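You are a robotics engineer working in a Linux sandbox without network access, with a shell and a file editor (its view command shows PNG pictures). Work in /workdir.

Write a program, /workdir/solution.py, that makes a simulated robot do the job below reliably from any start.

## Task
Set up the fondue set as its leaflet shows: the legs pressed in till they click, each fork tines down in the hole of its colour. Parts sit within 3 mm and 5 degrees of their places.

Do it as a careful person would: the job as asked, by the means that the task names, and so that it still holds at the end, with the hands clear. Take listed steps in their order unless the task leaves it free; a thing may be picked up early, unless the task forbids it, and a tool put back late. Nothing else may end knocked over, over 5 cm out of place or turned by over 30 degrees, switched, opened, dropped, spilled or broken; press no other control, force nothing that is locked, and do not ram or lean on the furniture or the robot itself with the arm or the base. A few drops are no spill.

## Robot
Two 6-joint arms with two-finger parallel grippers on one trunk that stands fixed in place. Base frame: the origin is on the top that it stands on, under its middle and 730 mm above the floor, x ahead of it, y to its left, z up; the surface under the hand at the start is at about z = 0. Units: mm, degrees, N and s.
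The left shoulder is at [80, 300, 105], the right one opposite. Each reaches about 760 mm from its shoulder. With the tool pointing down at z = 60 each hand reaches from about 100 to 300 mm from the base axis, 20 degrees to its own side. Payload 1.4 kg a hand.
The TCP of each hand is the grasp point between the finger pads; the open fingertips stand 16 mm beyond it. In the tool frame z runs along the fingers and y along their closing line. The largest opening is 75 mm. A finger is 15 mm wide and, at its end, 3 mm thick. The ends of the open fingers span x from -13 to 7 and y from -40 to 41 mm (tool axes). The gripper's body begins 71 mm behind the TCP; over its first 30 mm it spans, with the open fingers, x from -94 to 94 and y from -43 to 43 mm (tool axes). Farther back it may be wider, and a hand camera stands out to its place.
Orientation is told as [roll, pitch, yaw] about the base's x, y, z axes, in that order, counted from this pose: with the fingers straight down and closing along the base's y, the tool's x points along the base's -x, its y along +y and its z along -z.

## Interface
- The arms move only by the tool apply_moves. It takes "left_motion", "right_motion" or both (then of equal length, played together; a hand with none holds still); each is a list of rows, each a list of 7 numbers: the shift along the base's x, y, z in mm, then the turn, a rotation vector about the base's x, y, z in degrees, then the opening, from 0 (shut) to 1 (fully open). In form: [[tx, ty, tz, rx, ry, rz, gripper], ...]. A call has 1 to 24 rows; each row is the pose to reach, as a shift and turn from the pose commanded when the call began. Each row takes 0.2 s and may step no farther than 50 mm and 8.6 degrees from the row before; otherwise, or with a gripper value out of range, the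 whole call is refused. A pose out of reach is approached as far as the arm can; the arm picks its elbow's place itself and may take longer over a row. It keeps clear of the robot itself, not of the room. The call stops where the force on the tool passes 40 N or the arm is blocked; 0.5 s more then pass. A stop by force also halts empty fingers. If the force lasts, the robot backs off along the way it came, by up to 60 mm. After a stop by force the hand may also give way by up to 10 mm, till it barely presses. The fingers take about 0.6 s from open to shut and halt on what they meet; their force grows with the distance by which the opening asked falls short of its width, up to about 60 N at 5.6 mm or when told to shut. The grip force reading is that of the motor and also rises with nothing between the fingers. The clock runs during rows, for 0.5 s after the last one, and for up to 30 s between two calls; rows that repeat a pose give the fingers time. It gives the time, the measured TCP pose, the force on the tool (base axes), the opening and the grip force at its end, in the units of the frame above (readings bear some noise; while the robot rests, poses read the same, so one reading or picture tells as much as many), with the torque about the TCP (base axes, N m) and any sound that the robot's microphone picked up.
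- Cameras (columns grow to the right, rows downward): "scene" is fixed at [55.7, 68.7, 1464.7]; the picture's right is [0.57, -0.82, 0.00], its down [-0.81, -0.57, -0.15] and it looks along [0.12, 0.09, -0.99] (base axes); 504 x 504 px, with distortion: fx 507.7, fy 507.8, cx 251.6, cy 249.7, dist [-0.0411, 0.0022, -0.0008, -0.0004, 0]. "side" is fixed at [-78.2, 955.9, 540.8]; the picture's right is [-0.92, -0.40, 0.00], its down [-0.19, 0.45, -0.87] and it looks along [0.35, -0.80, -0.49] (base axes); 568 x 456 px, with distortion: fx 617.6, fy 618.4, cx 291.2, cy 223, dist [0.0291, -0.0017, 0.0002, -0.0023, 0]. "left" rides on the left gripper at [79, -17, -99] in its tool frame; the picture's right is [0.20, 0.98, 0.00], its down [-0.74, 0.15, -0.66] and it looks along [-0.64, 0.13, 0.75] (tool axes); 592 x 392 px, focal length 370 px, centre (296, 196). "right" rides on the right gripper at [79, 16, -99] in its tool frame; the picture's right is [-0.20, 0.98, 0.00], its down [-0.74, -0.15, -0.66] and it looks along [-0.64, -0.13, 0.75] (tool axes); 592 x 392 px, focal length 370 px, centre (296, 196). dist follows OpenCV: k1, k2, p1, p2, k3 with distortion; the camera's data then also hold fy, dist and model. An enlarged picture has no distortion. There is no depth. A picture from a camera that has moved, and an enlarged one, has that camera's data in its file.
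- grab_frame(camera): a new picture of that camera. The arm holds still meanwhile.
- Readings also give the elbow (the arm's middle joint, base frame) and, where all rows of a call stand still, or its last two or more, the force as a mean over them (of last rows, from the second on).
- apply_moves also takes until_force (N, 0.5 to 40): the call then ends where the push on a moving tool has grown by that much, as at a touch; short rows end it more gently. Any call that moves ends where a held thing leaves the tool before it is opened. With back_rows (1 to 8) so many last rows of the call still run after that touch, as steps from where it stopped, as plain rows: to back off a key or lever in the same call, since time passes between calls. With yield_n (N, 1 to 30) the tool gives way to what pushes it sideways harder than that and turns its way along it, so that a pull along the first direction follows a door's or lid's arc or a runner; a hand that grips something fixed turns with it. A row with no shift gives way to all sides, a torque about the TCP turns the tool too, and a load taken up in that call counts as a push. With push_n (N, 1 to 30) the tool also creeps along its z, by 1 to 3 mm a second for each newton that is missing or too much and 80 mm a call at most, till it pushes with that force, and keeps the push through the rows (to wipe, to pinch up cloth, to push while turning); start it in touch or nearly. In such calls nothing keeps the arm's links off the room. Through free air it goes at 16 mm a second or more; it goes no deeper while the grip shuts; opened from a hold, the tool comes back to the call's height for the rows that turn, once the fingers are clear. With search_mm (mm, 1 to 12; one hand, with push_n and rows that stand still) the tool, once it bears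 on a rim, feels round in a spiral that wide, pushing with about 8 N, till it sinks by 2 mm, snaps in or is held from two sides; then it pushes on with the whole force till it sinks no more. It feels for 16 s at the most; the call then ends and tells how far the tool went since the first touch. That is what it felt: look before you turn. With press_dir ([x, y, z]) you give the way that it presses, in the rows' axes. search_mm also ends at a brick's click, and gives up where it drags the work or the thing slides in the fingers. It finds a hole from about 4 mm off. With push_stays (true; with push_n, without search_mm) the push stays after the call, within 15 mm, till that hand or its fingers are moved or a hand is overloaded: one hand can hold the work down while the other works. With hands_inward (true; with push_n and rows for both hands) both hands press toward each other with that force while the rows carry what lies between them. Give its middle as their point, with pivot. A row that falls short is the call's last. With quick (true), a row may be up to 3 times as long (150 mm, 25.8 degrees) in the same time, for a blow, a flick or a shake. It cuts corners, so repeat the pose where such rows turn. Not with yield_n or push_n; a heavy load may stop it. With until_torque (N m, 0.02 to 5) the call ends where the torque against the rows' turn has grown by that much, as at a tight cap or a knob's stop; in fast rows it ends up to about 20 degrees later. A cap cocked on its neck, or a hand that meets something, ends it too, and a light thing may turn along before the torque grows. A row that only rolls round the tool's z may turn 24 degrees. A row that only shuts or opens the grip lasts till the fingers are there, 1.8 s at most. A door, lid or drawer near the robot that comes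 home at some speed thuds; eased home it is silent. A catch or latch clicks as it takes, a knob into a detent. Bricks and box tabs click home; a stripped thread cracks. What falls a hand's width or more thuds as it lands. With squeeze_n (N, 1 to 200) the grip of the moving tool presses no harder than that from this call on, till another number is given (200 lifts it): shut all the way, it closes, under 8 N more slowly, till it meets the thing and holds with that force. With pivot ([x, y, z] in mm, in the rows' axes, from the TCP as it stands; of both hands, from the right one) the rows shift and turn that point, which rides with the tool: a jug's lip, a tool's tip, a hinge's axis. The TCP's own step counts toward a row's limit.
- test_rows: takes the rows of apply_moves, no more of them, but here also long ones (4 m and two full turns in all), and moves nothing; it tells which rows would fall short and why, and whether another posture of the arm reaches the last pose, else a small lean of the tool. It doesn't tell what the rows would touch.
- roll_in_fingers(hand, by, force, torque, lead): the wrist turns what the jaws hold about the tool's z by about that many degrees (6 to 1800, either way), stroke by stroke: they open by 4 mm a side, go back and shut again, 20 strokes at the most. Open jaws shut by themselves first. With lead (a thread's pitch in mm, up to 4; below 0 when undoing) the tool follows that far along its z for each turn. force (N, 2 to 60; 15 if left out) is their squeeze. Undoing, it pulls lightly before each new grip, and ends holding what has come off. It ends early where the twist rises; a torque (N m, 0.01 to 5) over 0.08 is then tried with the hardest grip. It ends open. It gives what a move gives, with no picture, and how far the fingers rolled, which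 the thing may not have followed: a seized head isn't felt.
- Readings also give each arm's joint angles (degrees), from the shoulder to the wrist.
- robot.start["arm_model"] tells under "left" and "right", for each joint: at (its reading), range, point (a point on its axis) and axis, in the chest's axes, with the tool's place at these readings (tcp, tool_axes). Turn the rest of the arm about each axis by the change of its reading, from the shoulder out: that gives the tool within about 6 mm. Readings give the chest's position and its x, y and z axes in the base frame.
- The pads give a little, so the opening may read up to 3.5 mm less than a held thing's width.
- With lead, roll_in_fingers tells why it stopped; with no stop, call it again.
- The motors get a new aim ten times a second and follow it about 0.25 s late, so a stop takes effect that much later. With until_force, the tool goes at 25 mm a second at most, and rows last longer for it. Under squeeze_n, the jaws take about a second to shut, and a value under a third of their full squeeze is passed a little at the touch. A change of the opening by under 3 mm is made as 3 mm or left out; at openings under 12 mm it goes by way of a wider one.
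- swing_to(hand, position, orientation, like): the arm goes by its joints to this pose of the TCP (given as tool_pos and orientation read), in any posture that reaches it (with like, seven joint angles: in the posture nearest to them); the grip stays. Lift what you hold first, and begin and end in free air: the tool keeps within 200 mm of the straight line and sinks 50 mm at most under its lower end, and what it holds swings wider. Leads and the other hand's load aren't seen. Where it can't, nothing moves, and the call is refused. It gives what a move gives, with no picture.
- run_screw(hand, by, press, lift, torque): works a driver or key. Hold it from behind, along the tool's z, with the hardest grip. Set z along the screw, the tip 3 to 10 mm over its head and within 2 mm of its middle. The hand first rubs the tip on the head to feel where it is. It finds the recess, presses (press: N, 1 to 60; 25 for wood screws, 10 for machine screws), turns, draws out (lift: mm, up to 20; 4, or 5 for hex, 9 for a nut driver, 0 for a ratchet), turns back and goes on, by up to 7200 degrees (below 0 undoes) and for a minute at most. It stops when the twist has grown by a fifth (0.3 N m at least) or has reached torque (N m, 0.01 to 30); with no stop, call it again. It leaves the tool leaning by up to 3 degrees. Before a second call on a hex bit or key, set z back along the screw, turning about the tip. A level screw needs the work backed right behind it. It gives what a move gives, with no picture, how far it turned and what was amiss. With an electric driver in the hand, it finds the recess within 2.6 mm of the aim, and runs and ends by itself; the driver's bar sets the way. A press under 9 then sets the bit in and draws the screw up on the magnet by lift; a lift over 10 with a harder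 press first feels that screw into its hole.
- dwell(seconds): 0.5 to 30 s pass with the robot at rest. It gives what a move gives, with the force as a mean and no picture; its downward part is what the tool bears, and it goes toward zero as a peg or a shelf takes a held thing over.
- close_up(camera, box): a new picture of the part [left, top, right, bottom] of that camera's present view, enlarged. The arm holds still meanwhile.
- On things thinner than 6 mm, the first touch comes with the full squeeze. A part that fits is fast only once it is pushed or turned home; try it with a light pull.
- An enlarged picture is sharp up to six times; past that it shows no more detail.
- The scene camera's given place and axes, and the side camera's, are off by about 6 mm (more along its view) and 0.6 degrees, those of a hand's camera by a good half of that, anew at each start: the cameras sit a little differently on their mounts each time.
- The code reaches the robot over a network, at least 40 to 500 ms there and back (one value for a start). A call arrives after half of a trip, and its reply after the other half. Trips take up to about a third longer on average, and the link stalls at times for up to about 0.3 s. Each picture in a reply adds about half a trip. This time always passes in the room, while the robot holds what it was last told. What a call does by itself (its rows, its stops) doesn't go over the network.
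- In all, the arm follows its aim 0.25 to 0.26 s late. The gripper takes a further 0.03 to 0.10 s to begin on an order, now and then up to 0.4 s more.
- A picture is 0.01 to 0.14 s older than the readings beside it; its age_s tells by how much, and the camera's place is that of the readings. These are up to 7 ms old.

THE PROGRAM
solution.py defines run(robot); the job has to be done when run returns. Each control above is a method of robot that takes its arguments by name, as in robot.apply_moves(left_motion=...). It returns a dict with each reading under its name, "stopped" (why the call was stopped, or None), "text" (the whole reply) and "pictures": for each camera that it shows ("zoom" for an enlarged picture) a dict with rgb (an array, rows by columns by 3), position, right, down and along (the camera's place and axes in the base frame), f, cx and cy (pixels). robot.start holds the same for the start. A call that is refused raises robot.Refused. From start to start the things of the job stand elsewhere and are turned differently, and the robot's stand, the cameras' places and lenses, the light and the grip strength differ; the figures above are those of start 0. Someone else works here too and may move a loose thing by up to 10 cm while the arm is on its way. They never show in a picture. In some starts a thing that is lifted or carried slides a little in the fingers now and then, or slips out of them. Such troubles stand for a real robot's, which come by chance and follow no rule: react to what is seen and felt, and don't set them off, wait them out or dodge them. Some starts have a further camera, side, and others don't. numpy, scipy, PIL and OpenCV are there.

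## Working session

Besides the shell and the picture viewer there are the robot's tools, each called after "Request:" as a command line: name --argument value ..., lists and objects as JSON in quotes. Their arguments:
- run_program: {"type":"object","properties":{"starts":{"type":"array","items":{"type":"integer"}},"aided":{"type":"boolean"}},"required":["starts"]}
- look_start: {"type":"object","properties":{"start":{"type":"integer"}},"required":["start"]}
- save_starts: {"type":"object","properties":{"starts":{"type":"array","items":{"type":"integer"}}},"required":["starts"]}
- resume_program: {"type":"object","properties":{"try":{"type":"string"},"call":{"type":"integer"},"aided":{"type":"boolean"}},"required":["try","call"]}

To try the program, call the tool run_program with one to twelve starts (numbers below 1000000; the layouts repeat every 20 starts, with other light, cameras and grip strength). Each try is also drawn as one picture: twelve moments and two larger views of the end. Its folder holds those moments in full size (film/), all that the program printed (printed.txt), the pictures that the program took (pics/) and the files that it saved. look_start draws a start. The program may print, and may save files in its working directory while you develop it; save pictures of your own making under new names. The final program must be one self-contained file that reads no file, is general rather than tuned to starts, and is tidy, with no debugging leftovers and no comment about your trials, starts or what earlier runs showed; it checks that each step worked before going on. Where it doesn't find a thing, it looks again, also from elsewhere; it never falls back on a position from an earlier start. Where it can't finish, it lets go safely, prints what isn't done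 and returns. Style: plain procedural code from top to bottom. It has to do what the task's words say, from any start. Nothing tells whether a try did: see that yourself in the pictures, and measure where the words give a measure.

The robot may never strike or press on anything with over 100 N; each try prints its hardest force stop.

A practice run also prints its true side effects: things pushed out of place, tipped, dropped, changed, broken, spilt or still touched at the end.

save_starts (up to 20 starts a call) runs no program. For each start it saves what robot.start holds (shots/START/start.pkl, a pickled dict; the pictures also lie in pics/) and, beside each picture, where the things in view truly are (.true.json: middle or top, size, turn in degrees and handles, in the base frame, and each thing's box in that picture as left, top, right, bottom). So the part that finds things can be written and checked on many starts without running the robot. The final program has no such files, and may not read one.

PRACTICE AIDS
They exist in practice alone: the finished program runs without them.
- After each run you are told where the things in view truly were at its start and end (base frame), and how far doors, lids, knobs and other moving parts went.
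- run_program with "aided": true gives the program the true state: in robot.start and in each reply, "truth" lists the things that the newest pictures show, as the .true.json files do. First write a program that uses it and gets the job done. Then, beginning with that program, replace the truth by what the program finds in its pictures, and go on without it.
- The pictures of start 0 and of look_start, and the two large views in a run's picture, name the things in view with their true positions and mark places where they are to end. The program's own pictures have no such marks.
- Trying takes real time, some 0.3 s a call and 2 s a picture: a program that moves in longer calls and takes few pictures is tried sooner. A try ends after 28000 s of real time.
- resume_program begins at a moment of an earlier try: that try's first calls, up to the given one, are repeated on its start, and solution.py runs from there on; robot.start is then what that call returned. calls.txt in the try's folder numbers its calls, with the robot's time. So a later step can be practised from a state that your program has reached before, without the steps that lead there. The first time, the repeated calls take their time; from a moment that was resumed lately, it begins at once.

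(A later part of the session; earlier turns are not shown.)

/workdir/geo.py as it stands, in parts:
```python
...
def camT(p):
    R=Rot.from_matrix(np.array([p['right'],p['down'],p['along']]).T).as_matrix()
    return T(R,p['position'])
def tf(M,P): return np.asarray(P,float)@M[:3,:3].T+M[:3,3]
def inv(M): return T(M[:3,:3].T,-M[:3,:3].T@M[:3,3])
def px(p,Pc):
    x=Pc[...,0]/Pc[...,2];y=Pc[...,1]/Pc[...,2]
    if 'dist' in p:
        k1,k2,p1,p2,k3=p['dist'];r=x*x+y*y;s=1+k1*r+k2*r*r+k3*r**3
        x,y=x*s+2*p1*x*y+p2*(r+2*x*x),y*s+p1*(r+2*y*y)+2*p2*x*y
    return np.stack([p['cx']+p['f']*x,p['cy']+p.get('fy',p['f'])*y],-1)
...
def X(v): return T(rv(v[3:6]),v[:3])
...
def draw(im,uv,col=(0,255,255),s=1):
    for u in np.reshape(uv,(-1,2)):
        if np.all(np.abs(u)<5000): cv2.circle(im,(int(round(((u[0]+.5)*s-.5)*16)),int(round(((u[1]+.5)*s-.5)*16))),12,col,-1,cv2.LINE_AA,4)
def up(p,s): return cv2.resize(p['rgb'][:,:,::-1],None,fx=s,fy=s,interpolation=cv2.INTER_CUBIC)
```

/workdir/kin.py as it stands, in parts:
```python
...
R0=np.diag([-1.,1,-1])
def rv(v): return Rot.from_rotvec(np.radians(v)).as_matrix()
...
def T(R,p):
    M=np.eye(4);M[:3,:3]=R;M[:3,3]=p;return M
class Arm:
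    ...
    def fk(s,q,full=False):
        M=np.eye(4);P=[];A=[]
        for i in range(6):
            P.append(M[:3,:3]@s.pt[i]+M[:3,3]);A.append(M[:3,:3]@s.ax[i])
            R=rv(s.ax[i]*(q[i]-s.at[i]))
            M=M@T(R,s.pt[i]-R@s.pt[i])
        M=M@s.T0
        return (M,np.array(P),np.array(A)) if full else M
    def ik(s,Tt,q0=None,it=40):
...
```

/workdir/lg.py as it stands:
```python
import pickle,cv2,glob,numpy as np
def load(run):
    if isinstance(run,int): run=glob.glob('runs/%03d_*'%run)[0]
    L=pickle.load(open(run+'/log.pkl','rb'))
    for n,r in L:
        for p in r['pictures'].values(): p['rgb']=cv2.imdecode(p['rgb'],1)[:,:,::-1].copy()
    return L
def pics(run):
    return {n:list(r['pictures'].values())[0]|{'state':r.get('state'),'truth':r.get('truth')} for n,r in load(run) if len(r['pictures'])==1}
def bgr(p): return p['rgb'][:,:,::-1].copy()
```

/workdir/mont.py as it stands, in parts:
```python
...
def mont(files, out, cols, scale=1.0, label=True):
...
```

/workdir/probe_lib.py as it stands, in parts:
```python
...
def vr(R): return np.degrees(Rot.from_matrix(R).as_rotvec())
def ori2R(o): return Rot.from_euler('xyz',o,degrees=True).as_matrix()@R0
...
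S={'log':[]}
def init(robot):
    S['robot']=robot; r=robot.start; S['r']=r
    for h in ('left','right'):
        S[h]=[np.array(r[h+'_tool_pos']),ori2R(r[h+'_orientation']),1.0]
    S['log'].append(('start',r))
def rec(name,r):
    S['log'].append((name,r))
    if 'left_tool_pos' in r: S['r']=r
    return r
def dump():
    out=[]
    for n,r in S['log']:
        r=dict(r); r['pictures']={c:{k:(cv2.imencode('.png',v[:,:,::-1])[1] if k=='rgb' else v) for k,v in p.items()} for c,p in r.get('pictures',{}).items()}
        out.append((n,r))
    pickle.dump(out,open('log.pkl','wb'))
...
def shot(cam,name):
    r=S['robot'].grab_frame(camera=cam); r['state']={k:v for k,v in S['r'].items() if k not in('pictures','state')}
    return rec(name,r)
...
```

View /workdir/v/a.png

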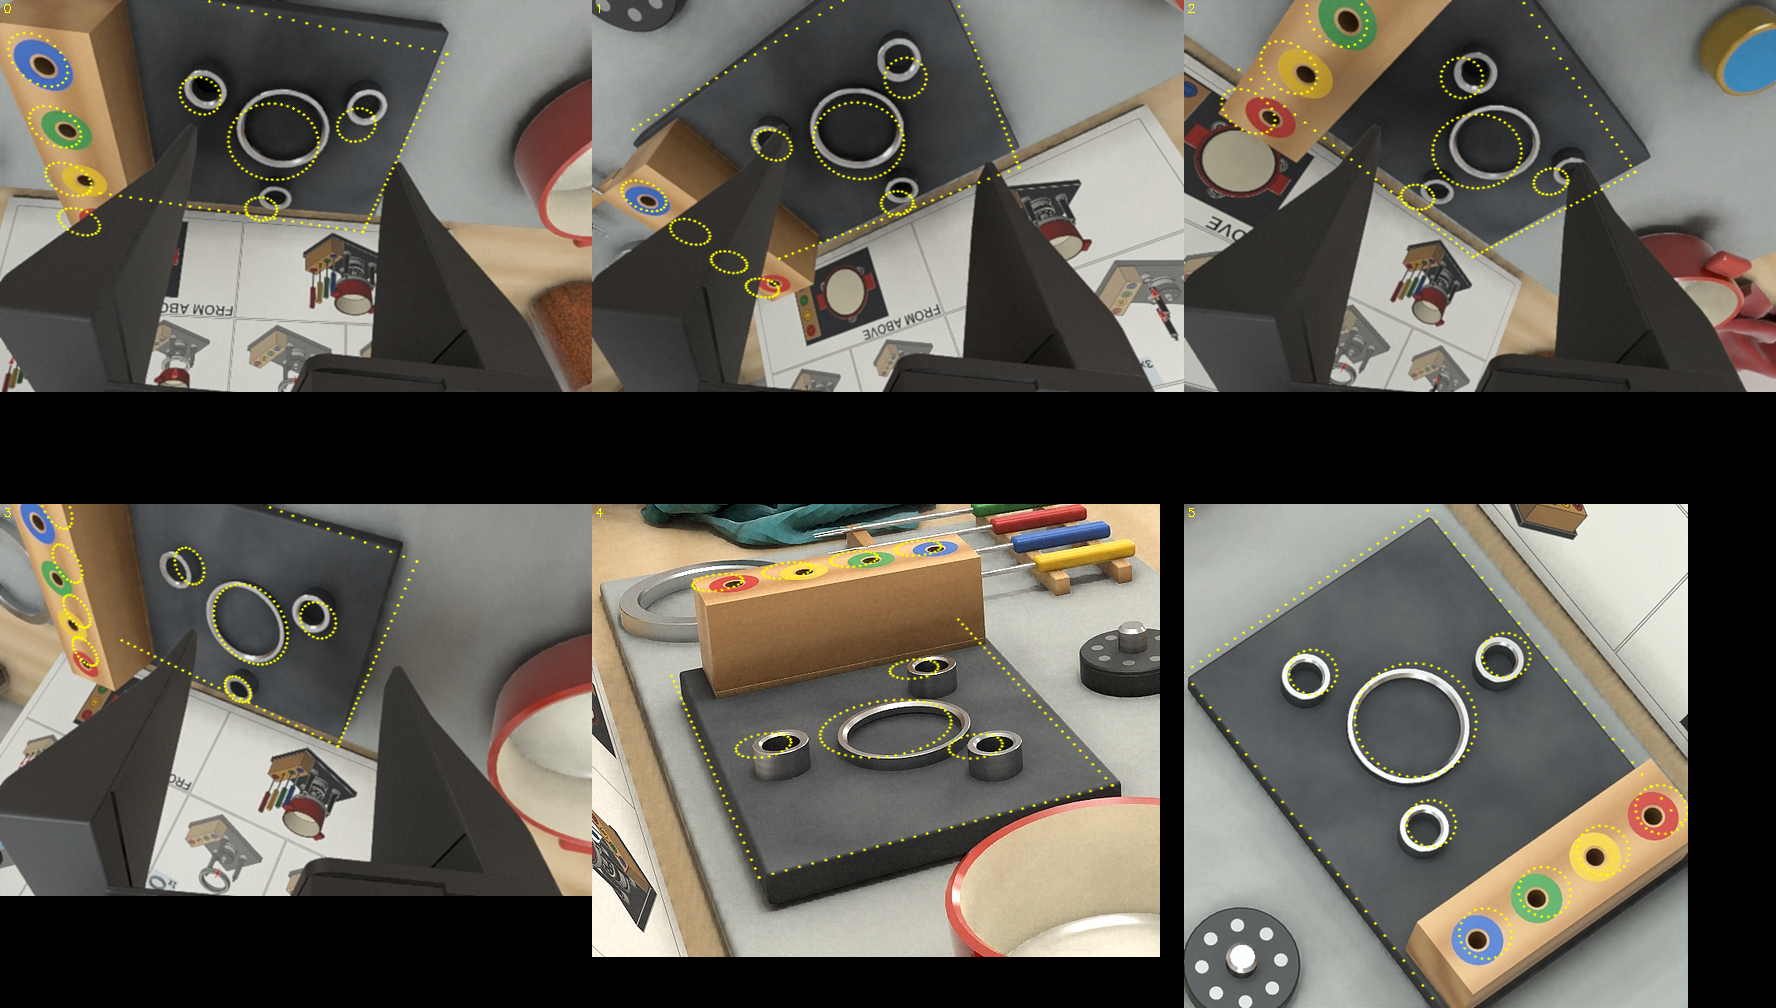

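```bash
cd /workdir; cat >> geo.py <<'E'

def circE(c,r,n,ch,sign=1):
    "points, tangents such that normal (tangent rotated) points outward; sign=+1: inside brighter"
    a=np.linspace(0,2*np.pi,n,endpoint=False);o=np.stack([np.cos(a),np.sin(a),0*a],1)
    return np.array(c)+r*o,np.stack([-np.sin(a),np.cos(a),0*a],1),o*sign,np.full(n,ch)
def lineE(a,b,n,out,ch):
    a=np.array(a,float);b=np.array(b,float)
    return np.linspace(a,b,n),np.tile((b-a)/np.linalg.norm(b-a),(n,1)),np.tile(np.array(out,float),(n,1)),np.full(n,ch)
def cat(L): return [np.concatenate(x) for x in zip(*L)]
def chans(p,s=0.7):
    f=cv2.GaussianBlur(p['rgb'].astype(np.float32),(0,0),s);R,G,B=f.transpose(2,0,1)
    return np.stack([(R+G+B)/3,B-R,G-R,(R+G)/2-B,R-G])
def normals(p,M,E):
    u=px(p,tf(M,E[0]));t=px(p,tf(M,E[0]+0.1*E[1]))-u;o=px(p,tf(M,E[0]+0.1*E[2]))-u
    n=np.stack([t[:,1],-t[:,0]],1);n/=np.linalg.norm(n,axis=1)[:,None]+1e-12
    return u,n*np.sign((n*o).sum(1))[:,None]
def edges(CH,u,n,ch,rng,thr=4):
    s=np.arange(-rng-1,rng+1.01,0.5)
    q=u[:,None]+n[:,None]*s[None,:,None]
    v=map_coordinates(CH,[np.broadcast_to(ch[:,None],q.shape[:2]),q[...,1],q[...,0]],order=1,cval=np.nan)
    g=np.nan_to_num(v[:,:-2]-v[:,2:]);s=s[1:-1]
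    pk=(g[:,1:-1]>=g[:,:-2])&(g[:,1:-1]>g[:,2:])
    k=np.argmax(pk*g[:,1:-1]*np.exp(-0.5*(s[1:-1]/(0.7*rng))**2),1)+1;i=np.arange(len(u))
    a,b,c=g[i,k-1],g[i,k],g[i,k+1]
    d=s[k]+0.25*np.clip((a-c)/(a-2*b+c-1e-9),-1,1)
    return u+n*d[:,None],(b>thr)&pk[i,k-1]&np.isfinite(v).all(1),b
def coarse(p,CH,M,E,span=40,rots=np.arange(-8,8.1,1.5),sig=2.0):
    Bl=np.stack([cv2.GaussianBlur(c,(0,0),sig) for c in CH]);gy,gx=np.gradient(Bl,axis=(1,2));best=(-1,)
    H,W=CH.shape[1:];sh=np.stack(np.meshgrid(*[np.arange(-span,span+1,2)]*2),-1).reshape(-1,2)
    for r in rots:
        M1=X([0,0,0,0,0,r])@M;u,n=normals(p,M1,E)
        q=np.round(u).astype(int)[None]+sh[:,None];ok=(q[...,0]>=0)&(q[...,0]<W)&(q[...,1]>=0)&(q[...,1]<H)
        x=np.clip(q[...,0],0,W-1);y=np.clip(q[...,1],0,H-1)
        sc=(np.clip(-(gx[E[3],y,x]*n[:,0]+gy[E[3],y,x]*n[:,1]),-2,6)*ok).sum(1);k=sc.argmax()
        if sc[k]>best[0]:best=(sc[k],X([0,0,0,-np.degrees(sh[k,1]/p['f']),np.degrees(sh[k,0]/p['f']),0])@M1)
    return best[1]
def refine(p,CH,M,E,rngs=(6,5,4,3,2,2),prior=(30,10)):
    M0=M
    for r in rngs:
        u,n=normals(p,M,E);q,ok,b=edges(CH,u,n,E[3],r)
        def f(v):
            M1=X(v)@M;D=M1@inv(M0)
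            return np.r_[((px(p,tf(M1,E[0][ok]))-q[ok])*n[ok]).sum(1),D[:3,3]/prior[0],Rot.from_matrix(D[:3,:3]).as_rotvec(degrees=True)/prior[1]]
        s=least_squares(f,np.zeros(6),loss='cauchy',f_scale=r/5);M=X(s.x)@M
    return M,q,n,ok,s.fun[:-6]
E
cat > ba1.py <<'E'
from lg import *; from geo import *; from mont import mont
P=pics(4)
B=T(np.eye(3),[434,190,0.])
names=['cx','cy','zs','rs','rl','zl','ro','hy','rc','hx','zp','pitch']
g0=np.array([0,22,33,31.2,58,38,12.4,-95,12.5,0,24,36])
def model(g):
    cx,cy,zs,rs,rl,zl,ro,hy,rc,hx,zp,pi=g
    L=[circE([cx,cy,zs],rs,60,0)]+[circE([cx+rl*np.cos(a),cy+rl*np.sin(a),zl],ro,30,0) for a in np.radians([0,120,240])]+[circE([hx+x*pi,hy,80],rc,30,c) for x,c in zip((-1.5,-.5,.5,1.5),(1,2,3,4))]
    L+=[lineE([80,-60,zp],[80,108,zp],30,[-1,0,0],0),lineE([-74,115,zp],[74,115,zp],30,[0,-1,0],0),lineE([-80,-60,zp],[-80,108,zp],30,[1,0,0],0)]
    return cat(L)
keys=['l0','l1','l2','l3','l4','l5','l6','l7','l8','l9','s_base','z_base']
Ms={};CH={}
E=model(g0);sub=[e[:270] for e in E]
for k in keys:
    p=P[k];CH[k]=chans(p);M=coarse(p,CH[k],inv(camT(p))@B,sub,rots=np.arange(-8,8.1,1.5) if k[0]=='l' else [0]);Ms[k]=refine(p,CH[k],M,sub,(8,6,5,4,3),prior=(10,5))[0]
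g=g0.copy();free=[2,3,4,5,6,7,8]
for r in (3,2,1.5,1.5):
    E=[e[:270] for e in model(g)];obs={}
    for k in keys:
        u,n=normals(P[k],Ms[k],E);q,ok,b=edges(CH[k],u,n,E[3],r);obs[k]=(q,n,ok)
    def f(v):
        gg=g.copy();gg[free]=v[:len(free)];Pm=model(gg)[0][:270];o=[]
        for i,k in enumerate(keys):
            q,n,ok=obs[k];w=v[len(free)+6*i:][:6];o.append(((px(P[k],tf(X(w)@Ms[k],Pm[ok]))-q[ok])*n[ok]).sum(1));o.append(w*0.01)
        return np.concatenate(o)
    s=least_squares(f,np.r_[g[free],np.zeros(6*len(keys))],loss='cauchy',f_scale=0.3)
    g[free]=s.x[:len(free)]
    for i,k in enumerate(keys): Ms[k]=X(s.x[len(free)+6*i:][:6])@Ms[k]
    print(dict(zip(names,g.round(2).tolist())),np.median(np.abs(s.fun)))
ims=[]
for k in keys:
    p=P[k];C=B@inv(Ms[k]);D=inv(camT(p))@C
    if k[0]=='l':
        st=p['state'];Tt=T(ori2R(st['left_orientation']),st['left_tool_pos']);Tr=C@inv(camT(p))@Tt;Dt=inv(Tt)@Tr
        print(k,np.array(st['left_joint angles'])[[0,1,3,4,5,6]],'tcp err',Tr[:3,3]-Tt[:3,3],Rot.from_matrix(Tr[:3,:3]@Tt[:3,:3].T).as_rotvec(degrees=True),'tool',Dt[:3,3],Rot.from_matrix(Dt[:3,:3]).as_rotvec(degrees=True),obs[k][2].sum())
    im=up(p,1);draw(im,px(p,tf(Ms[k],model(g)[0])));ims.append(im)
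mont(ims,'v/a.png',4,0.8)
pickle.dump((g,Ms),open('ba1.pkl','wb'))
E
python3 ba1.py
```

```text
{'cx': 0.0, 'cy': 22.0, 'zs': 34.29, 'rs': 31.65, 'rl': 58.02, 'zl': 41.21, 'ro': 12.61, 'hy': -95.02, 'rc': 12.33, 'hx': 0.0, 'zp': 24.0, 'pitch': 36.0} 0.13968044223673948
{'cx': 0.0, 'cy': 22.0, 'zs': 34.36, 'rs': 31.67, 'rl': 58.03, 'zl': 41.29, 'ro': 12.63, 'hy': -95.06, 'rc': 12.33, 'hx': 0.0, 'zp': 24.0, 'pitch': 36.0} 0.13332887829538065
{'cx': 0.0, 'cy': 22.0, 'zs': 34.36, 'rs': 31.67, 'rl': 58.03, 'zl': 41.3, 'ro': 12.63, 'hy': -95.07, 'rc': 12.33, 'hx': 0.0, 'zp': 24.0, 'pitch': 36.0} 0.13169588898203072
{'cx': 0.0, 'cy': 22.0, 'zs': 34.37, 'rs': 31.67, 'rl': 58.03, 'zl': 41.3, 'ro': 12.63, 'hy': -95.07, 'rc': 12.33, 'hx': 0.0, 'zp': 24.0, 'pitch': 36.0} 0.13154886949275454
l0 [13.4 21.1 73.8 85.  90.  13.4] tcp err [ 3.73 -4.13  1.51] [ 1.59 -2.81 -4.25] tool [-3.73 -4.13 -1.5 ] [-1.58 -2.81  4.25] 249
l1 [13.5 20.5 83.8 75.8 90.  13.6] tcp err [ 4.33 -3.74  1.05] [ 1.62 -2.8  -4.05] tool [-4.32 -3.75 -1.06] [-1.62 -2.8   4.05] 201
l2 [14.3 13.5 73.6 78.4 93.5 13.8] tcp err [ 2.6  -3.38  3.89] [ 2.42 -2.72 -3.34] tool [-3.52 -3.38 -3.08] [-1.48 -2.71  3.86] 150
l3 [ 10.8  22.6  71.7  85.5  90.  -29. ] tcp err [ 5.9  -4.14  2.79] [ 1.63 -2.51 -4.25] tool [-7.19  0.59 -2.77] [-2.84 -0.89  4.26] 195
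l4 [17.  25.4 67.8 86.9 89.9 56.7] tcp err [ 2.62 -4.66  0.43] [ 1.71 -3.1  -4.01] tool [ 0.96 -5.26 -0.44] [ 0.66 -3.48  4.  ] 220
l5 [13.6 21.2 73.9 85.2 90.  13.7] tcp err [ 3.56 -4.83  1.06] [ 1.63 -2.8  -4.29] tool [-3.54 -4.84 -1.08] [-1.64 -2.81  4.28] 244
l6 [-10.   20.6  77.9  85.7  65.4 -10.6] tcp err [ 1.26  1.51 -3.8 ] [ 2.43 -3.55 -3.94] tool [-1.25  2.97  2.82] [-2.38 -1.56  5.09] 263
l7 [19.7 24.2 69.8 87.6 95.8 19.6] tcp err [ 4.88 -5.36  2.12] [ 1.32 -2.69 -4.13] tool [-4.92 -5.1  -2.63] [-1.3  -3.1   3.84] 227
l8 [ -6.4  -8.3 113.5  56.6  69.5  -6.2] tcp err [1.39 0.55 0.75] [ 3.52 -3.19 -2.78] tool [-1.57  0.45 -0.38] [-2.32 -1.82  4.64] 256
l9 [-4.2 33.  66.9 87.9 71.5 -4.2] tcp err [ 2.47  0.82 -3.42] [ 1.86 -3.59 -4.16] tool [-2.83  1.78  2.68] [-2.29 -2.13  4.88] 182
```

View /workdir/v/a.png

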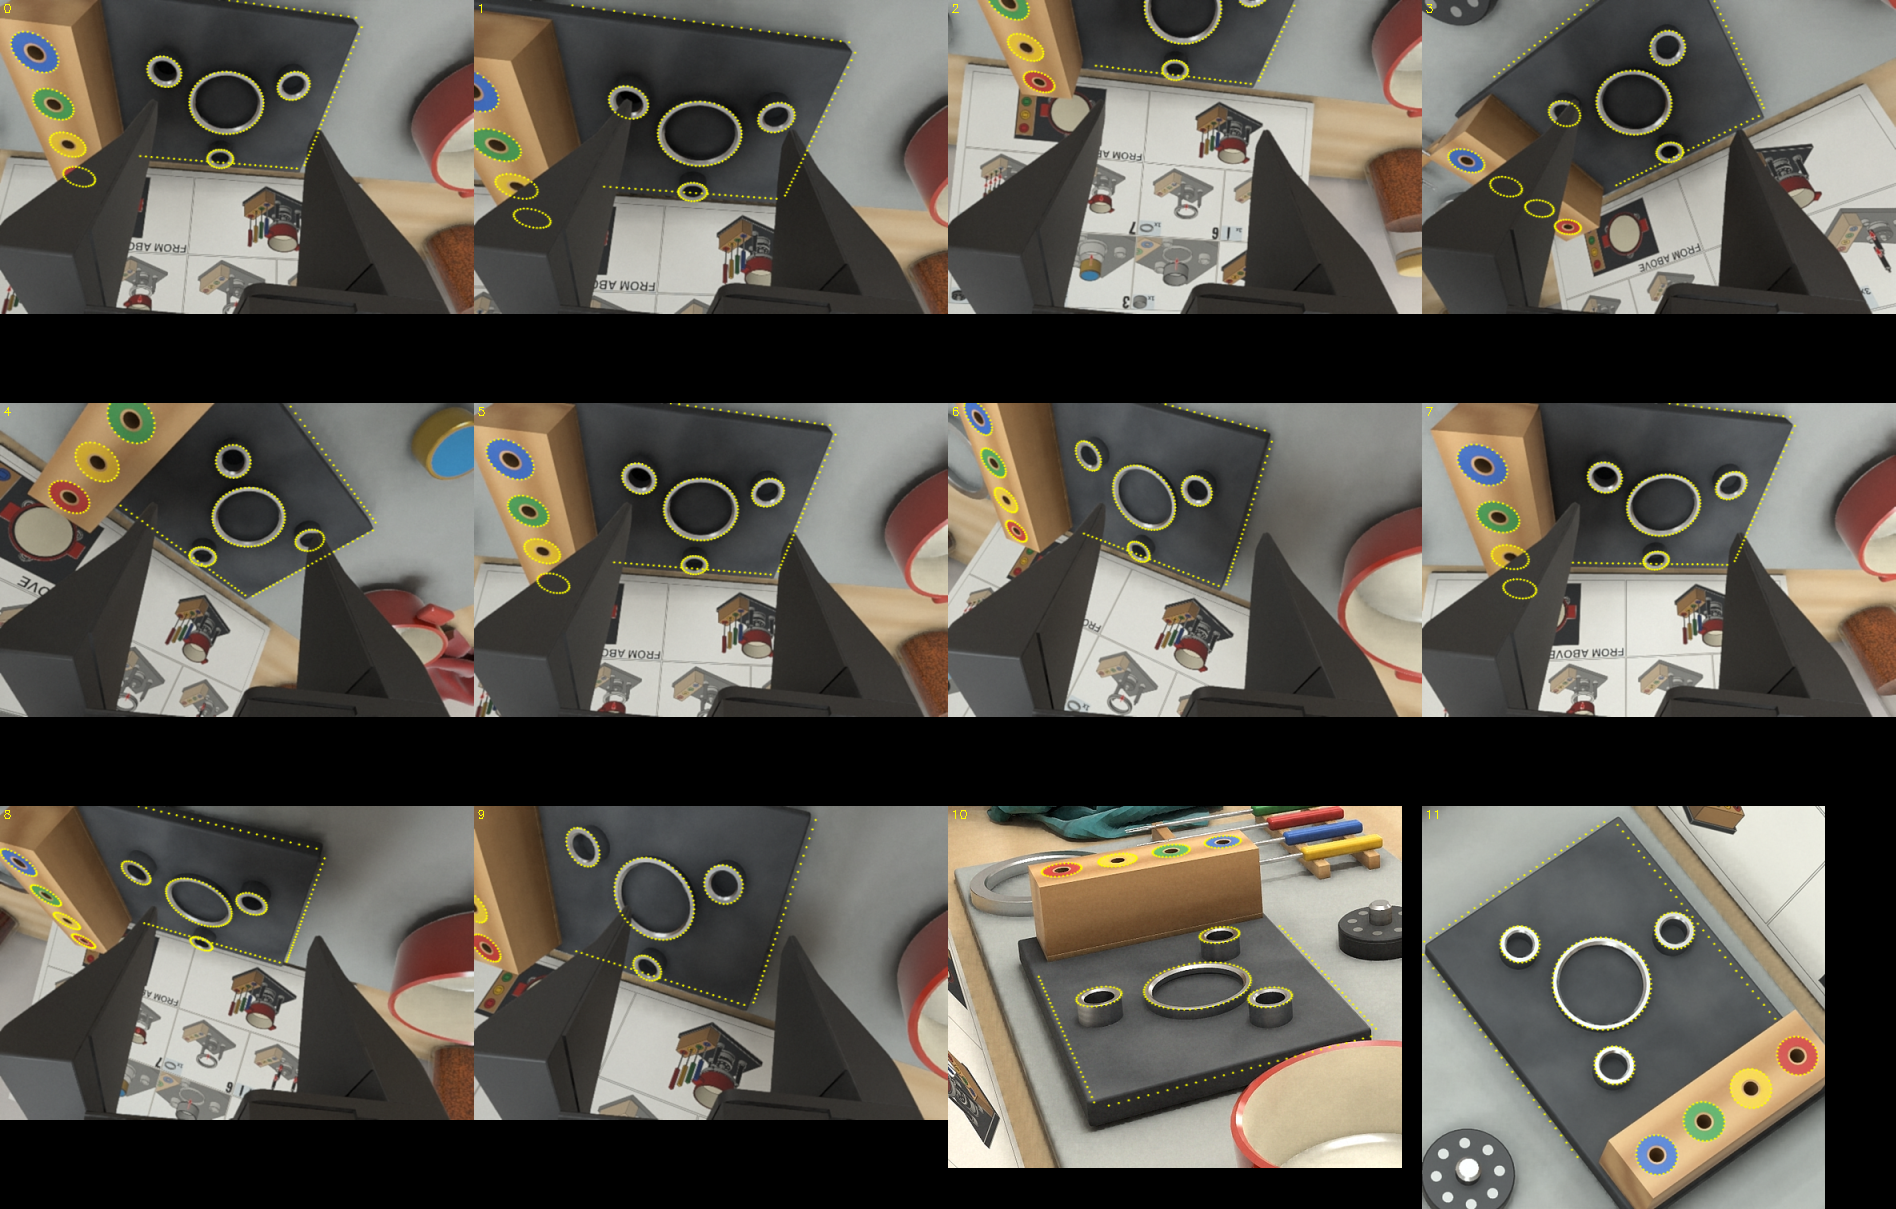

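```bash
cd /workdir; cat > fk_search.py <<'E'
from kin import *
s0=pickle.load(open('shots/0/start.pkl','rb'))
A={h:Arm(s0,h) for h in('left','right')}
def best(a,Tt):
    b=(-99,None)
    az=np.degrees(np.arctan2(Tt[1,3]-a.pt[0,1],Tt[0,3]-60))*a.ax[0,2]
    for q5 in(50,130):
      for q6 in(-100,0,100):
        q,e,m=a.ik(Tt,[az,20,90,60,q5,q6],60)
        q[5]=(q[5]+180)%360-180;m=np.minimum(q-a.rng[:,0],a.rng[:,1]-q).min()
        if e<1 and m>b[0]:b=(m,q)
    return b
def pose(yaw,pitch=0,roll=0): return rv([0,0,yaw])@rv([0,-pitch,0])@rv([roll,0,0])@R0
if __name__=='__main__':
  for bx,by,h in((384,290,'left'),(434,290,'left'),(384,240,'left'),(434,190,'left'),(434,-160,'right'),(434,-160,'left'),(384,290,'right'),(434,190,'right')):
    a=A[h];print(bx,by,h)
    for al in(0,20,35,50):
        print('  al',al,'pick yaw180',[int(best(a,T(pose(180,-al),[bx-123-57,by+dy,27]))[0]) for dy in(-175,-217,-259,-301)],'yaw0',[int(best(a,T(pose(0,al),[bx-123-57,by+dy,27]))[0]) for dy in(-175,-301)],
          'insA',[int(best(a,T(pose(0,90-al),[bx+dx,by-95,z]))[0]) for dx in(-58,50) for z in (235,175)],
          'insB(yaw:m)',[(y,int(min(best(a,T(pose(y,al-90),[bx+dx,by-95,z]))[0] for dx in(-58,50) for z in (235,175)))) for y in(-135,-110,-90,-70,70,90,110,135)])
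E
python3 fk_search.py
```

```text
384 290 left
  al 0 pick yaw180 [0, 4, 7, 10] yaw0 [35, 30] insA [22, 9, 32, 21] insB(yaw:m) [(-135, -50), (-110, -61), (-90, -99), (-70, -99), (70, -61), (90, -57), (110, -48), (135, -61)]
  al 20 pick yaw180 [13, 15, 17, 19] yaw0 [39, 40] insA [44, 30, 53, 40] insB(yaw:m) [(-135, -6), (-110, -35), (-90, -99), (-70, -99), (70, -53), (90, -11), (110, 0), (135, -40)]
  al 35 pick yaw180 [23, 24, 24, 25] yaw0 [32, 45] insA [43, 44, 54, 57] insB(yaw:m) [(-135, -1), (-110, -26), (-90, -99), (-70, -99), (70, -49), (90, -6), (110, 8), (135, -30)]
  al 50 pick yaw180 [23, 32, 31, 31] yaw0 [27, 38] insA [26, 39, 31, 45] insB(yaw:m) [(-135, -1), (-110, -23), (-90, -99), (-70, -99), (70, -99), (90, -8), (110, 8), (135, -26)]
434 290 left
  al 0 pick yaw180 [-11, -5, -1, 2] yaw0 [34, 27] insA [25, 13, 40, 30] insB(yaw:m) [(-135, -57), (-110, -61), (-90, -99), (-70, -99), (70, -61), (90, -61), (110, -61), (135, -61)]
  al 20 pick yaw180 [0, 3, 7, 9] yaw0 [45, 41] insA [47, 33, 61, 49] insB(yaw:m) [(-135, 5), (-110, -99), (-90, -99), (-70, -99), (70, -99), (90, -17), (110, -2), (135, -41)]
  al 35 pick yaw180 [5, 9, 12, 14] yaw0 [35, 50] insA [49, 49, 55, 66] insB(yaw:m) [(-135, 8), (-110, -99), (-90, -99), (-70, -99), (70, -99), (90, -14), (110, 6), (135, -30)]
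  al 50 pick yaw180 [10, 13, 15, 17] yaw0 [26, 40] insA [30, 43, 30, 45] insB(yaw:m) [(-135, 3), (-110, -99), (-90, -99), (-70, -99), (70, -99), (90, -19), (110, 7), (135, -25)]
384 240 left
  al 0 pick yaw180 [4, 8, 10, 12] yaw0 [34, 25] insA [25, 13, 36, 26] insB(yaw:m) [(-135, -56), (-110, -61), (-90, -99), (-70, -99), (70, -61), (90, -56), (110, -61), (135, -61)]
  al 20 pick yaw180 [16, 18, 19, 20] yaw0 [44, 35] insA [40, 35, 56, 45] insB(yaw:m) [(-135, -17), (-110, -99), (-90, -99), (-70, -99), (70, -43), (90, 9), (110, -17), (135, -50)]
  al 35 pick yaw180 [24, 24, 25, 25] yaw0 [42, 41] insA [41, 50, 52, 62] insB(yaw:m) [(-135, -9), (-110, -99), (-90, -99), (-70, -99), (70, -34), (90, 5), (110, -5), (135, -43)]
  al 50 pick yaw180 [32, 31, 31, 30] yaw0 [37, 38] insA [24, 37, 29, 43] insB(yaw:m) [(-135, -7), (-110, -99), (-90, -99), (-70, -99), (70, -37), (90, 0), (110, -4), (135, -41)]
434 190 left
  al 0 pick yaw180 [0, 3, 5, 7] yaw0 [29, 13] insA [34, 25, 49, 38] insB(yaw:m) [(-135, -61), (-110, -76), (-90, -99), (-70, -99), (70, -61), (90, -61), (110, -61), (135, -61)]
  al 20 pick yaw180 [8, 10, 12, 14] yaw0 [43, 28] insA [42, 42, 54, 54] insB(yaw:m) [(-135, -19), (-110, -99), (-90, -99), (-70, -99), (70, -99), (90, 10), (110, -31), (135, -54)]
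  al 35 pick yaw180 [12, 14, 16, 17] yaw0 [53, 37] insA [45, 52, 50, 61] insB(yaw:m) [(-135, -12), (-110, -99), (-90, -99), (-70, -99), (70, -99), (90, 10), (110, -18), (135, -49)]
  al 50 pick yaw180 [16, 17, 18, 19] yaw0 [41, 39] insA [24, 38, 22, 38] insB(yaw:m) [(-135, -99), (-110, -99), (-90, -99), (-70, -99), (70, -99), (90, -3), (110, -14), (135, -47)]
434 -160 right
  al 0 pick yaw180 [-48, -34, -23, -14] yaw0 [35, 34] insA [23, 10, 36, 27] insB(yaw:m) [(-135, -61), (-110, -58), (-90, -61), (-70, -99), (70, -99), (90, -61), (110, -61), (135, -61)]
  al 20 pick yaw180 [-43, -24, -12, -4] yaw0 [29, 41] insA [44, 30, 58, 45] insB(yaw:m) [(-135, -32), (-110, 10), (-90, -41), (-70, -99), (70, -99), (90, -99), (110, -20), (135, -12)]
  al 35 pick yaw180 [-37, -16, -4, 2] yaw0 [18, 31] insA [50, 46, 57, 63] insB(yaw:m) [(-135, -19), (-110, 8), (-90, -35), (-70, -99), (70, -99), (90, -99), (110, -12), (135, -1)]
  al 50 pick yaw180 [-31, -9, 1, 7] yaw0 [6, 21] insA [31, 44, 32, 46] insB(yaw:m) [(-135, -14), (-110, 2), (-90, -99), (-70, -99), (70, -99), (90, -99), (110, -16), (135, 1)]
434 -160 left
  al 0 pick yaw180 [-99, -99, -99, -99] yaw0 [-99, -99] insA [13, 13, -99, -99] insB(yaw:m) [(-135, -99), (-110, -99), (-90, -99), (-70, -99), (70, -99), (90, -61), (110, -61), (135, -61)]
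  al 20 pick yaw180 [-99, -99, -99, -99] yaw0 [-99, -99] insA [-99, -99, -99, -99] insB(yaw:m) [(-135, -99), (-110, -99), (-90, -99), (-70, -99), (70, -99), (90, -99), (110, -57), (135, -58)]
  al 35 pick yaw180 [-99, -99, -99, -99] yaw0 [-99, -99] insA [-99, -99, -99, -99] insB(yaw:m) [(-135, -99), (-110, -99), (-90, -99), (-70, -99), (70, -99), (90, -99), (110, -99), (135, -56)]
  al 50 pick yaw180 [-99, -99, -99, -99] yaw0 [-99, -99] insA [-99, -99, -99, -99] insB(yaw:m) [(-135, -99), (-110, -99), (-90, -99), (-70, -99), (70, -99), (90, -99), (110, -99), (135, -99)]
384 290 right
  al 0 pick yaw180 [14, 12, 11, 8] yaw0 [17, 31] insA [9, 9, 20, 20] insB(yaw:m) [(-135, -61), (-110, -61), (-90, -61), (-70, -61), (70, -99), (90, -99), (110, -99), (135, -99)]
  al 20 pick yaw180 [21, 20, 19, 18] yaw0 [28, 41] insA [-99, 22, -99, -99] insB(yaw:m) [(-135, -58), (-110, -57), (-90, -46), (-70, -99), (70, -99), (90, -99), (110, -99), (135, -99)]
  al 35 pick yaw180 [25, 25, 25, 24] yaw0 [33, 47] insA [-99, -99, -99, -99] insB(yaw:m) [(-135, -55), (-110, -55), (-90, -37), (-70, -99), (70, -99), (90, -99), (110, -99), (135, -99)]
  al 50 pick yaw180 [30, 30, 31, 31] yaw0 [37, 38] insA [-99, -99, -99, -99] insB(yaw:m) [(-135, -54), (-110, -53), (-90, -99), (-70, -99), (70, -99), (90, -99), (110, -99), (135, -99)]
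434 190 right
  al 0 pick yaw180 [2, 0, -5, -10] yaw0 [27, 34] insA [18, 18, 31, 31] insB(yaw:m) [(-135, -61), (-110, -61), (-90, -61), (-70, -61), (70, -99), (90, -99), (110, -99), (135, -61)]
  al 20 pick yaw180 [10, 7, 4, 0] yaw0 [40, 46] insA [28, 28, 38, 38] insB(yaw:m) [(-135, -61), (-110, -51), (-90, -36), (-70, -99), (70, -99), (90, -99), (110, -99), (135, -99)]
  al 35 pick yaw180 [14, 12, 9, 5] yaw0 [50, 36] insA [18, 36, -99, 35] insB(yaw:m) [(-135, -60), (-110, -45), (-90, -24), (-70, -99), (70, -99), (90, -99), (110, -99), (135, -99)]
  al 50 pick yaw180 [17, 15, 13, 10] yaw0 [40, 27] insA [-99, 11, -99, -99] insB(yaw:m) [(-135, -59), (-110, -41), (-90, -99), (-70, -99), (70, -99), (90, -99), (110, -99), (135, -99)]
```

```bash
cd /workdir; cat > p2.py <<'E'
def T(R,p):
    M=np.eye(4);M[:3,:3]=R;M[:3,3]=p;return M
E
sed -n '/^class Arm/,$p' kin.py >> p2.py; cat >> p2.py <<'E'
def qof(r,h): return np.array(r[h+'_joint angles'])[[0,1,3,4,5,6]]
def goq(h,a,q1,name,hold=2,g=None):
    q0=S.get('q'+h,qof(S['r'],h)); n=int(np.ceil(np.abs(q1-q0).max()/4.5))+1
    Ms=[a.fk(q0+(q1-q0)*k/n) for k in range(1,n+1)]+[a.fk(q1)]*hold
    while Ms:
        p0,Rc,g0=S[h];g=g0 if g is None else g;part,Ms=Ms[:24],Ms[24:]
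        rows=[[float(x) for x in (*(M[:3,3]-p0),*vr(M[:3,:3]@Rc.T),g)] for M in part]
        r=S['robot'].apply_moves(**{h+'_motion':rows});S[h]=[part[-1][:3,3],part[-1][:3,:3],g]
    S['q'+h]=q1;r['cmdq']=q1;rec(name,r)
    print(name,q1,qof(r,h)-q1,r['stopped'],[k for k in r if 'reach' in k])
HAND=np.array([[x,y,16] for x in(-13,7) for y in(-41,41)]+[[x,y,z] for x in(-94,10) for y in(-50,50) for z in(-71,-101)]+[[95,-17,-99],[95,17,-99],[-125,0,-150],[-125,0,-210]])
def run(robot):
    init(robot)
    th={t['name']:t for t in robot.start['truth']} if isinstance(robot.start['truth'],list) else None
    B=np.array(th['fondue base']['centre']);h='left' if B[1]>0 else 'right';a=Arm(robot.start,h)
    pc=robot.start['pictures'][h];r=robot.start
    Tt=T(ori2R(r[h+'_orientation']),r[h+'_tool_pos']);Ct=np.linalg.inv(Tt)@T(np.array([pc['right'],pc['down'],pc['along']]).T,pc['position'])
    rng=np.random.default_rng(int(abs(B[1])))
    def safe(q):
        M=a.fk(q);W=HAND@M[:3,:3].T+M[:3,3]
        return W[:,2].min()>100 and (W[:,0]-(B[0]+95+W[:,2]*0.55)).max()<0 and np.minimum(q-a.rng[:,0],a.rng[:,1]-q).min()>2
    q=qof(r,h);k=0
    q=a.ik(T(pose(0,10),[370,Tt[1,3],165]))[0];goq(h,a,q,'up')
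    while k<44:
        R=pose(rng.uniform(-120,120),0)
        R=rv(np.r_[rng.uniform(-45,45),rng.uniform(-45,25),0])@R
        C=T(R,[0,0,0])@Ct;d=C[:3,:3]@np.array([rng.uniform(-.15,.15),rng.uniform(-.3,-.1),1]);d/=np.linalg.norm(d)
        if d[2]>-0.5: continue
        p=B+[-4,-15,0]-d*rng.uniform(190,330)-C[:3,3]
        q1,e,m=a.ik(T(R,p),q)
        if e>1 or not all(safe(q+(q1-q)*s) for s in np.linspace(0.05,1,12)): continue
        q=q1;goq(h,a,q,'v%d'%k);shot(h,'l%d'%k);k+=1
    for i,d in enumerate([(1,0,0,0,0,0),(-1,0,0,0,0,0),(0,1,0,0,0,0),(0,-1,0,0,0,0),(0,0,0,0,1,0),(0,0,0,0,-1,0),(0,0,0,0,0,1),(0,0,0,0,0,-1)]):
        if i==0: q=a.ik(T(pose(0,3),[B[0]-60,B[1]+10,150]),q)[0];goq(h,a,q,'mid')
        goq(h,a,q+2*np.array(d),'off');goq(h,a,q,'b%d'%i);shot(h,'l%d'%(44+i))
    dump()
E
cat probe_lib.py p2.py > solution.py
```

```text
(no output)
```

Request:
run_program --starts '[0,1]' --aided true

```text
start 0: the program ran to its end; ended at 252 s after 127 calls; force stops 0; side effects: none; picture: runs/005_start0/film.png
truly, at the start (base frame, mm): burner cup middle [216.0, 369.0, 24.0], turned -105.0 degrees; fuel tin middle [250.0, 259.0, 25.0], turned 123.0 degrees; burner lid middle [115.0, 86.0, 15.0], turned -47.0 degrees; pot ring middle [425.0, -5.0, 16.0], turned -90.0 degrees; fondue pot middle [389.0, 504.0, 41.0], turned -96.0 degrees; fondue fork middle [261.0, -19.0, 27.0], turned -90.0 degrees; fondue fork middle [261.0, 65.0, 27.0], turned -90.0 degrees; fondue fork middle [261.0, -61.0, 27.0], turned -90.0 degrees; fondue fork middle [261.0, 23.0, 27.0], turned -90.0 degrees; stand leg middle [185.0, 530.0, 60.0], turned -90.0 degrees; stand leg middle [185.0, 480.0, 60.0], turned -90.0 degrees; stand leg middle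 [185.0, 430.0, 60.0], turned -90.0 degrees; fondue base middle [384.0, 240.0, 45.0], turned -90.0 degrees; teal t-shirt middle [338.0, -211.0, 32.0], its own corners (two of the hem, then the upper outer ends) [[259.0, -215.0, 1.0], [331.0, -207.0, 1.0], [387.0, -309.0, 1.0], [283.0, -134.0, 1.0]], the middle of its top edge [422.0, -233.0, 5.0], 20% lying open; grey work board middle [320.0, 240.0, 16.0], turned -90.0 degrees; fondue set leaflet middle [598.0, 224.0, 133.0], turned -90.0 degrees
truly, at the end (base frame, mm): burner cup middle [216.0, 369.0, 24.0], turned -105.0 degrees; fuel tin middle [250.0, 259.0, 25.0], turned 123.0 degrees; burner lid middle [115.0, 86.0, 15.0], turned -47.0 degrees; pot ring middle [425.0, -5.0, 16.0], turned -90.0 degrees; fondue pot middle [389.0, 504.0, 41.0], turned -96.0 degrees; fondue fork middle [261.0, -19.0, 27.0], turned -90.0 degrees; fondue fork middle [261.0, 65.0, 27.0], turned -90.0 degrees; fondue fork middle [261.0, -61.0, 27.0], turned -90.0 degrees; fondue fork middle [261.0, 23.0, 27.0], turned -90.0 degrees; stand leg middle [185.0, 530.0, 60.0], turned -90.0 degrees; stand leg middle [185.0, 480.0, 60.0], turned -90.0 degrees; stand leg middle [185.0, 430.0, 60.0], turned -90.0 degrees; fondue base middle [384.0, 240.0, 45.0], turned -90.0 degrees; teal t-shirt middle [338.0, -211.0, 32.0], its own corners (two of the hem, then the upper outer ends) [[259.0, -215.0, 1.0], [331.0, -207.0, 1.0], [387.0, -309.0, 1.0], [283.0, -134.0, 1.0]], the middle of its top edge [422.0, -233.0, 5.0], 20% lying open; grey work board middle [320.0, 240.0, 16.0], turned -90.0 degrees; lid middle [615.0, -330.0, 167.0], turned -90.0 degrees
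.28  67.43  84.85 -19.37] [-0.02  0.33 -0.18  0.17 -0.15  0.27] None []
v34 [  2.33 -33.48 118.23  64.04  73.5  107.7 ] [-0.13 -0.02  0.07  0.06  0.1  -0.4 ] None []
v35 [-14.65   5.73  93.22  84.5   52.61  46.73] [-0.15 -0.23  0.18 -0.4   0.09  0.17] None []
v36 [ 10.48  -4.58 104.44  69.51  91.53  15.66] [-0.08  0.08 -0.24  0.29  0.07  0.04] None []
v37 [-18.95   4.81 102.99  75.59  52.13  24.31] [-0.05  0.19 -0.29  0.41  0.17 -0.21] None []
v38 [  3.9  -20.68 105.13  74.76  72.82 111.75] [ 0.1  -0.12  0.17 -0.06 -0.02 -0.05] None []
v39 [  9.51 -22.54 122.    53.96  82.59  74.5 ] [-0.11 -0.26  0.5   0.04 -0.29  0.1 ] None []
v40 [ 21.88  22.98  77.52  83.61  95.62 -14.45] [-0.18 -0.48  0.38 -0.41 -0.02  0.15] None []
v41 [-26.65  -5.58 113.55  77.13  43.43  49.3 ] [-0.25  0.38 -0.25  0.47  0.07 -0.7 ] None []
v42 [ -0.8  -13.13 105.39  76.39  69.92  59.36] [-0.3   0.53 -0.29  0.21 -0.22 -0.36] None []
v43 [ -6.05   6.4   94.25  80.88  60.96 -26.76] [ 0.05  0.1  -0.25  0.22  0.14  0.06] None []
mid [ 9.49  6.21 91.91 78.91 90.49  9.48] [-0.09 -0.01 -0.01  0.09 -0.19 -0.38] None []
off [11.49  6.21 91.91 78.91 90.49  9.48] [-0.29 -0.01 -0.11  0.09 -0.29 -0.18] None []
b0 [ 9.49  6.21 91.91 78.91 90.49  9.48] [ 0.01  0.19 -0.31  0.29  0.01 -0.08] None []
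off [ 7.49  6.21 91.91 78.91 90.49  9.48] [ 0.01  0.19 -0.21  0.29  0.01 -0.08] None []
b1 [ 9.49  6.21 91.91 78.91 90.49  9.48] [-0.19  0.39 -0.41  0.29  0.01 -0.08] None []
off [ 9.49  8.21 91.91 78.91 90.49  9.48] [-0.19 -0.01 -0.11  0.19  0.01 -0.08] None []
b2 [ 9.49  6.21 91.91 78.91 90.49  9.48] [-0.19  0.39 -0.21  0.29  0.01 -0.18] None []
off [ 9.49  4.21 91.91 78.91 90.49  9.48] [-0.19  0.19 -0.01  0.09  0.01 -0.18] None []
b3 [ 9.49  6.21 91.91 78.91 90.49  9.48] [-0.09 -0.41  0.29 -0.01  0.01 -0.08] None []
off [ 9.49  6.21 91.91 78.91 92.49  9.48] [-0.09  0.09 -0.21  0.19 -0.29 -0.28] None []
b4 [ 9.49  6.21 91.91 78.91 90.49  9.48] [ 0.01  0.19 -0.31  0.19  0.11 -0.18] None []
off [ 9.49  6.21 91.91 78.91 88.49  9.48] [-0.09  0.19 -0.21  0.19  0.21  0.02] None []
b5 [ 9.49  6.21 91.91 78.91 90.49  9.48] [ 0.01 -0.01  0.09 -0.01 -0.19  0.02] None []
off [ 9.49  6.21 91.91 78.91 90.49 11.48] [-0.09  0.09 -0.01  0.09 -0.29 -0.38] None []
b6 [ 9.49  6.21 91.91 78.91 90.49  9.48] [-0.09 -0.11  0.09 -0.01 -0.09  0.02] None []
off [ 9.49  6.21 91.91 78.91 90.49  7.48] [-0.09 -0.21  0.29 -0.11 -0.09  0.12] None []
b7 [ 9.49  6.21 91.91 78.91 90.49  9.48] [ 0.01 -0.11 -0.01  0.09 -0.09 -0.28] None []

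start 1: the program ran to its end; ended at 225 s after 121 calls; force stops 0; side effects: none; picture: runs/005_start1/film.png
truly, at the start (base frame, mm): burner cup middle [293.0, -94.0, 24.0], turned 178.0 degrees; fuel tin middle [148.0, -270.0, 15.0], turned -175.0 degrees; burner lid middle [157.0, -349.0, 15.0], turned -95.0 degrees; pot ring middle [475.0, -405.0, 16.0], turned -90.0 degrees; fondue pot middle [400.0, 86.0, 41.0], turned 17.0 degrees; fondue fork middle [311.0, -419.0, 27.0], turned -90.0 degrees; fondue fork middle [311.0, -335.0, 27.0], turned -90.0 degrees; fondue fork middle [311.0, -461.0, 27.0], turned -90.0 degrees; fondue fork middle [311.0, -377.0, 27.0], turned -90.0 degrees; stand leg middle [235.0, 130.0, 60.0], turned -90.0 degrees; stand leg middle [235.0, 80.0, 60.0], turned -90.0 degrees; stand leg middle [235.0, 30.0, 60.0], turned -90.0 degrees; red napkin middle [365.0, 348.0, 17.0], its own corners [[344.0, 452.0, 1.0], [272.0, 335.0, 5.0], [356.0, 204.0, 26.0], [467.0, 404.0, 1.0]], 35% lying open; fondue base middle [434.0, -160.0, 45.0], turned -90.0 degrees; grey work board middle [370.0, -160.0, 16.0], turned -90.0 degrees; fondue set leaflet middle [649.0, -201.0, 133.0], turned -90.0 degrees
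truly, at the end (base frame, mm): burner cup middle [293.0, -94.0, 24.0], turned 178.0 degrees; fuel tin middle [148.0, -270.0, 15.0], turned -175.0 degrees; burner lid middle [157.0, -349.0, 15.0], turned -95.0 degrees; pot ring middle [475.0, -405.0, 16.0], turned -90.0 degrees; fondue pot middle [400.0, 86.0, 41.0], turned 17.0 degrees; fondue fork middle [311.0, -419.0, 27.0], turned -90.0 degrees; fondue fork middle [311.0, -335.0, 27.0], turned -90.0 degrees; fondue fork middle [311.0, -461.0, 27.0], turned -90.0 degrees; fondue fork middle [311.0, -377.0, 27.0], turned -90.0 degrees; stand leg middle [235.0, 130.0, 60.0], turned -90.0 degrees; stand leg middle [235.0, 80.0, 60.0], turned -90.0 degrees; stand leg middle [235.0, 30.0, 60.0], turned -90.0 degrees; red napkin middle [365.0, 348.0, 17.0], its own corners [[344.0, 452.0, 1.0], [272.0, 335.0, 5.0], [356.0, 204.0, 26.0], [467.0, 404.0, 1.0]], 35% lying open; fondue base middle [434.0, -160.0, 45.0], turned -90.0 degrees; grey work board middle [370.0, -160.0, 16.0], turned -90.0 degrees; lid middle [665.0, 260.0, 167.0], turned -90.0 degrees
[  3.07  -3.66  97.76  69.66  78.41 -99.89] [-0.07  0.06 -0.06  0.24 -0.31  0.19] None []
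v34 [28.98 11.66 81.79 75.54 99.1  43.28] [ 0.02 -0.16  0.31 -0.14 -0.1   0.02] None []
v35 [ 26.51 -11.74 112.98  53.3   98.44  34.33] [ 0.39 -0.16  0.32 -0.    0.56  0.47] None []
v36 [ 36.72   2.8   94.9   69.2  108.16   2.06] [-0.12 -0.1   0.2  -0.1  -0.16 -0.06] None []
v37 [ 21.15  -0.64 104.61  53.97  97.4   52.44] [-0.05  0.04  0.19 -0.07  0.   -0.24] None []
v38 [11.22  5.21 97.94 57.59 75.66 22.9 ] [-0.12 -0.11  0.26 -0.29  0.14  0.1 ] None []
v39 [ 9.05  1.12 85.   76.27 73.8  72.97] [ 0.05 -0.02  0.2  -0.27  0.3  -0.07] None []
v40 [ 9.47 17.98 83.02 67.38 76.71 38.1 ] [ 0.13 -0.38  0.88 -0.68  0.09  0.5 ] None []
v41 [ 46.44  -9.96 114.83  59.63 127.46 -64.21] [ 0.06 -0.04  0.27 -0.03 -0.06  0.31] None []
v42 [   3.7    -5.78  107.42   56.43   71.24 -103.6 ] [-0.3  -0.12 -0.12  0.37 -0.14 -0.2 ] None []
v43 [ 51.56   1.75  94.75  72.11 119.56  47.  ] [-0.36 -0.15  0.25 -0.21 -0.46 -0.4 ] None []
mid [23.24 24.3  68.81 84.13 91.18 23.21] [ 0.06 -0.4   0.89 -0.93  0.22  0.19] None []
off [25.24 24.3  68.81 84.13 91.18 23.21] [-0.24 -0.2   0.49 -0.43 -0.08 -0.01] None []
b0 [23.24 24.3  68.81 84.13 91.18 23.21] [ 0.06 -0.3   0.69 -0.43 -0.08 -0.11] None []
off [21.24 24.3  68.81 84.13 91.18 23.21] [-0.04 -0.2   0.09 -0.13  0.02 -0.01] None []
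b1 [23.24 24.3  68.81 84.13 91.18 23.21] [-0.04 -0.1   0.29 -0.23  0.02  0.19] None []
off [23.24 26.3  68.81 84.13 91.18 23.21] [-0.04 -0.1   0.09 -0.13  0.02  0.19] None []
b2 [23.24 24.3  68.81 84.13 91.18 23.21] [-0.24 -0.1   0.29 -0.13 -0.08  0.09] None []
off [23.24 22.3  68.81 84.13 91.18 23.21] [-0.14 -0.1   0.09 -0.03  0.02 -0.01] None []
b3 [23.24 24.3  68.81 84.13 91.18 23.21] [ 0.16 -0.5   0.59 -0.33  0.12  0.09] None []
off [23.24 24.3  68.81 84.13 93.18 23.21] [ 0.26 -0.3   0.59 -0.53  0.12  0.09] None []
b4 [23.24 24.3  68.81 84.13 91.18 23.21] [ 0.06 -0.2   0.59 -0.43  0.12  0.19] None []
off [23.24 24.3  68.81 84.13 89.18 23.21] [-0.04  0.    0.19 -0.03  0.12  0.29] None []
b5 [23.24 24.3  68.81 84.13 91.18 23.21] [ 0.06 -0.1   0.49 -0.13 -0.28  0.29] None []
off [23.24 24.3  68.81 84.13 91.18 25.21] [-0.04  0.1   0.09 -0.03  0.12 -0.01] None []
b6 [23.24 24.3  68.81 84.13 91.18 23.21] [ 0.06 -0.1   0.39 -0.23  0.12  0.19] None []
off [23.24 24.3  68.81 84.13 91.18 21.21] [ 0.16 -0.1   0.29 -0.23  0.12  0.29] None []
b7 [23.24 24.3  68.81 84.13 91.18 23.21] [ 0.16 -0.1   0.39 -0.23  0.12  0.19] None []
```

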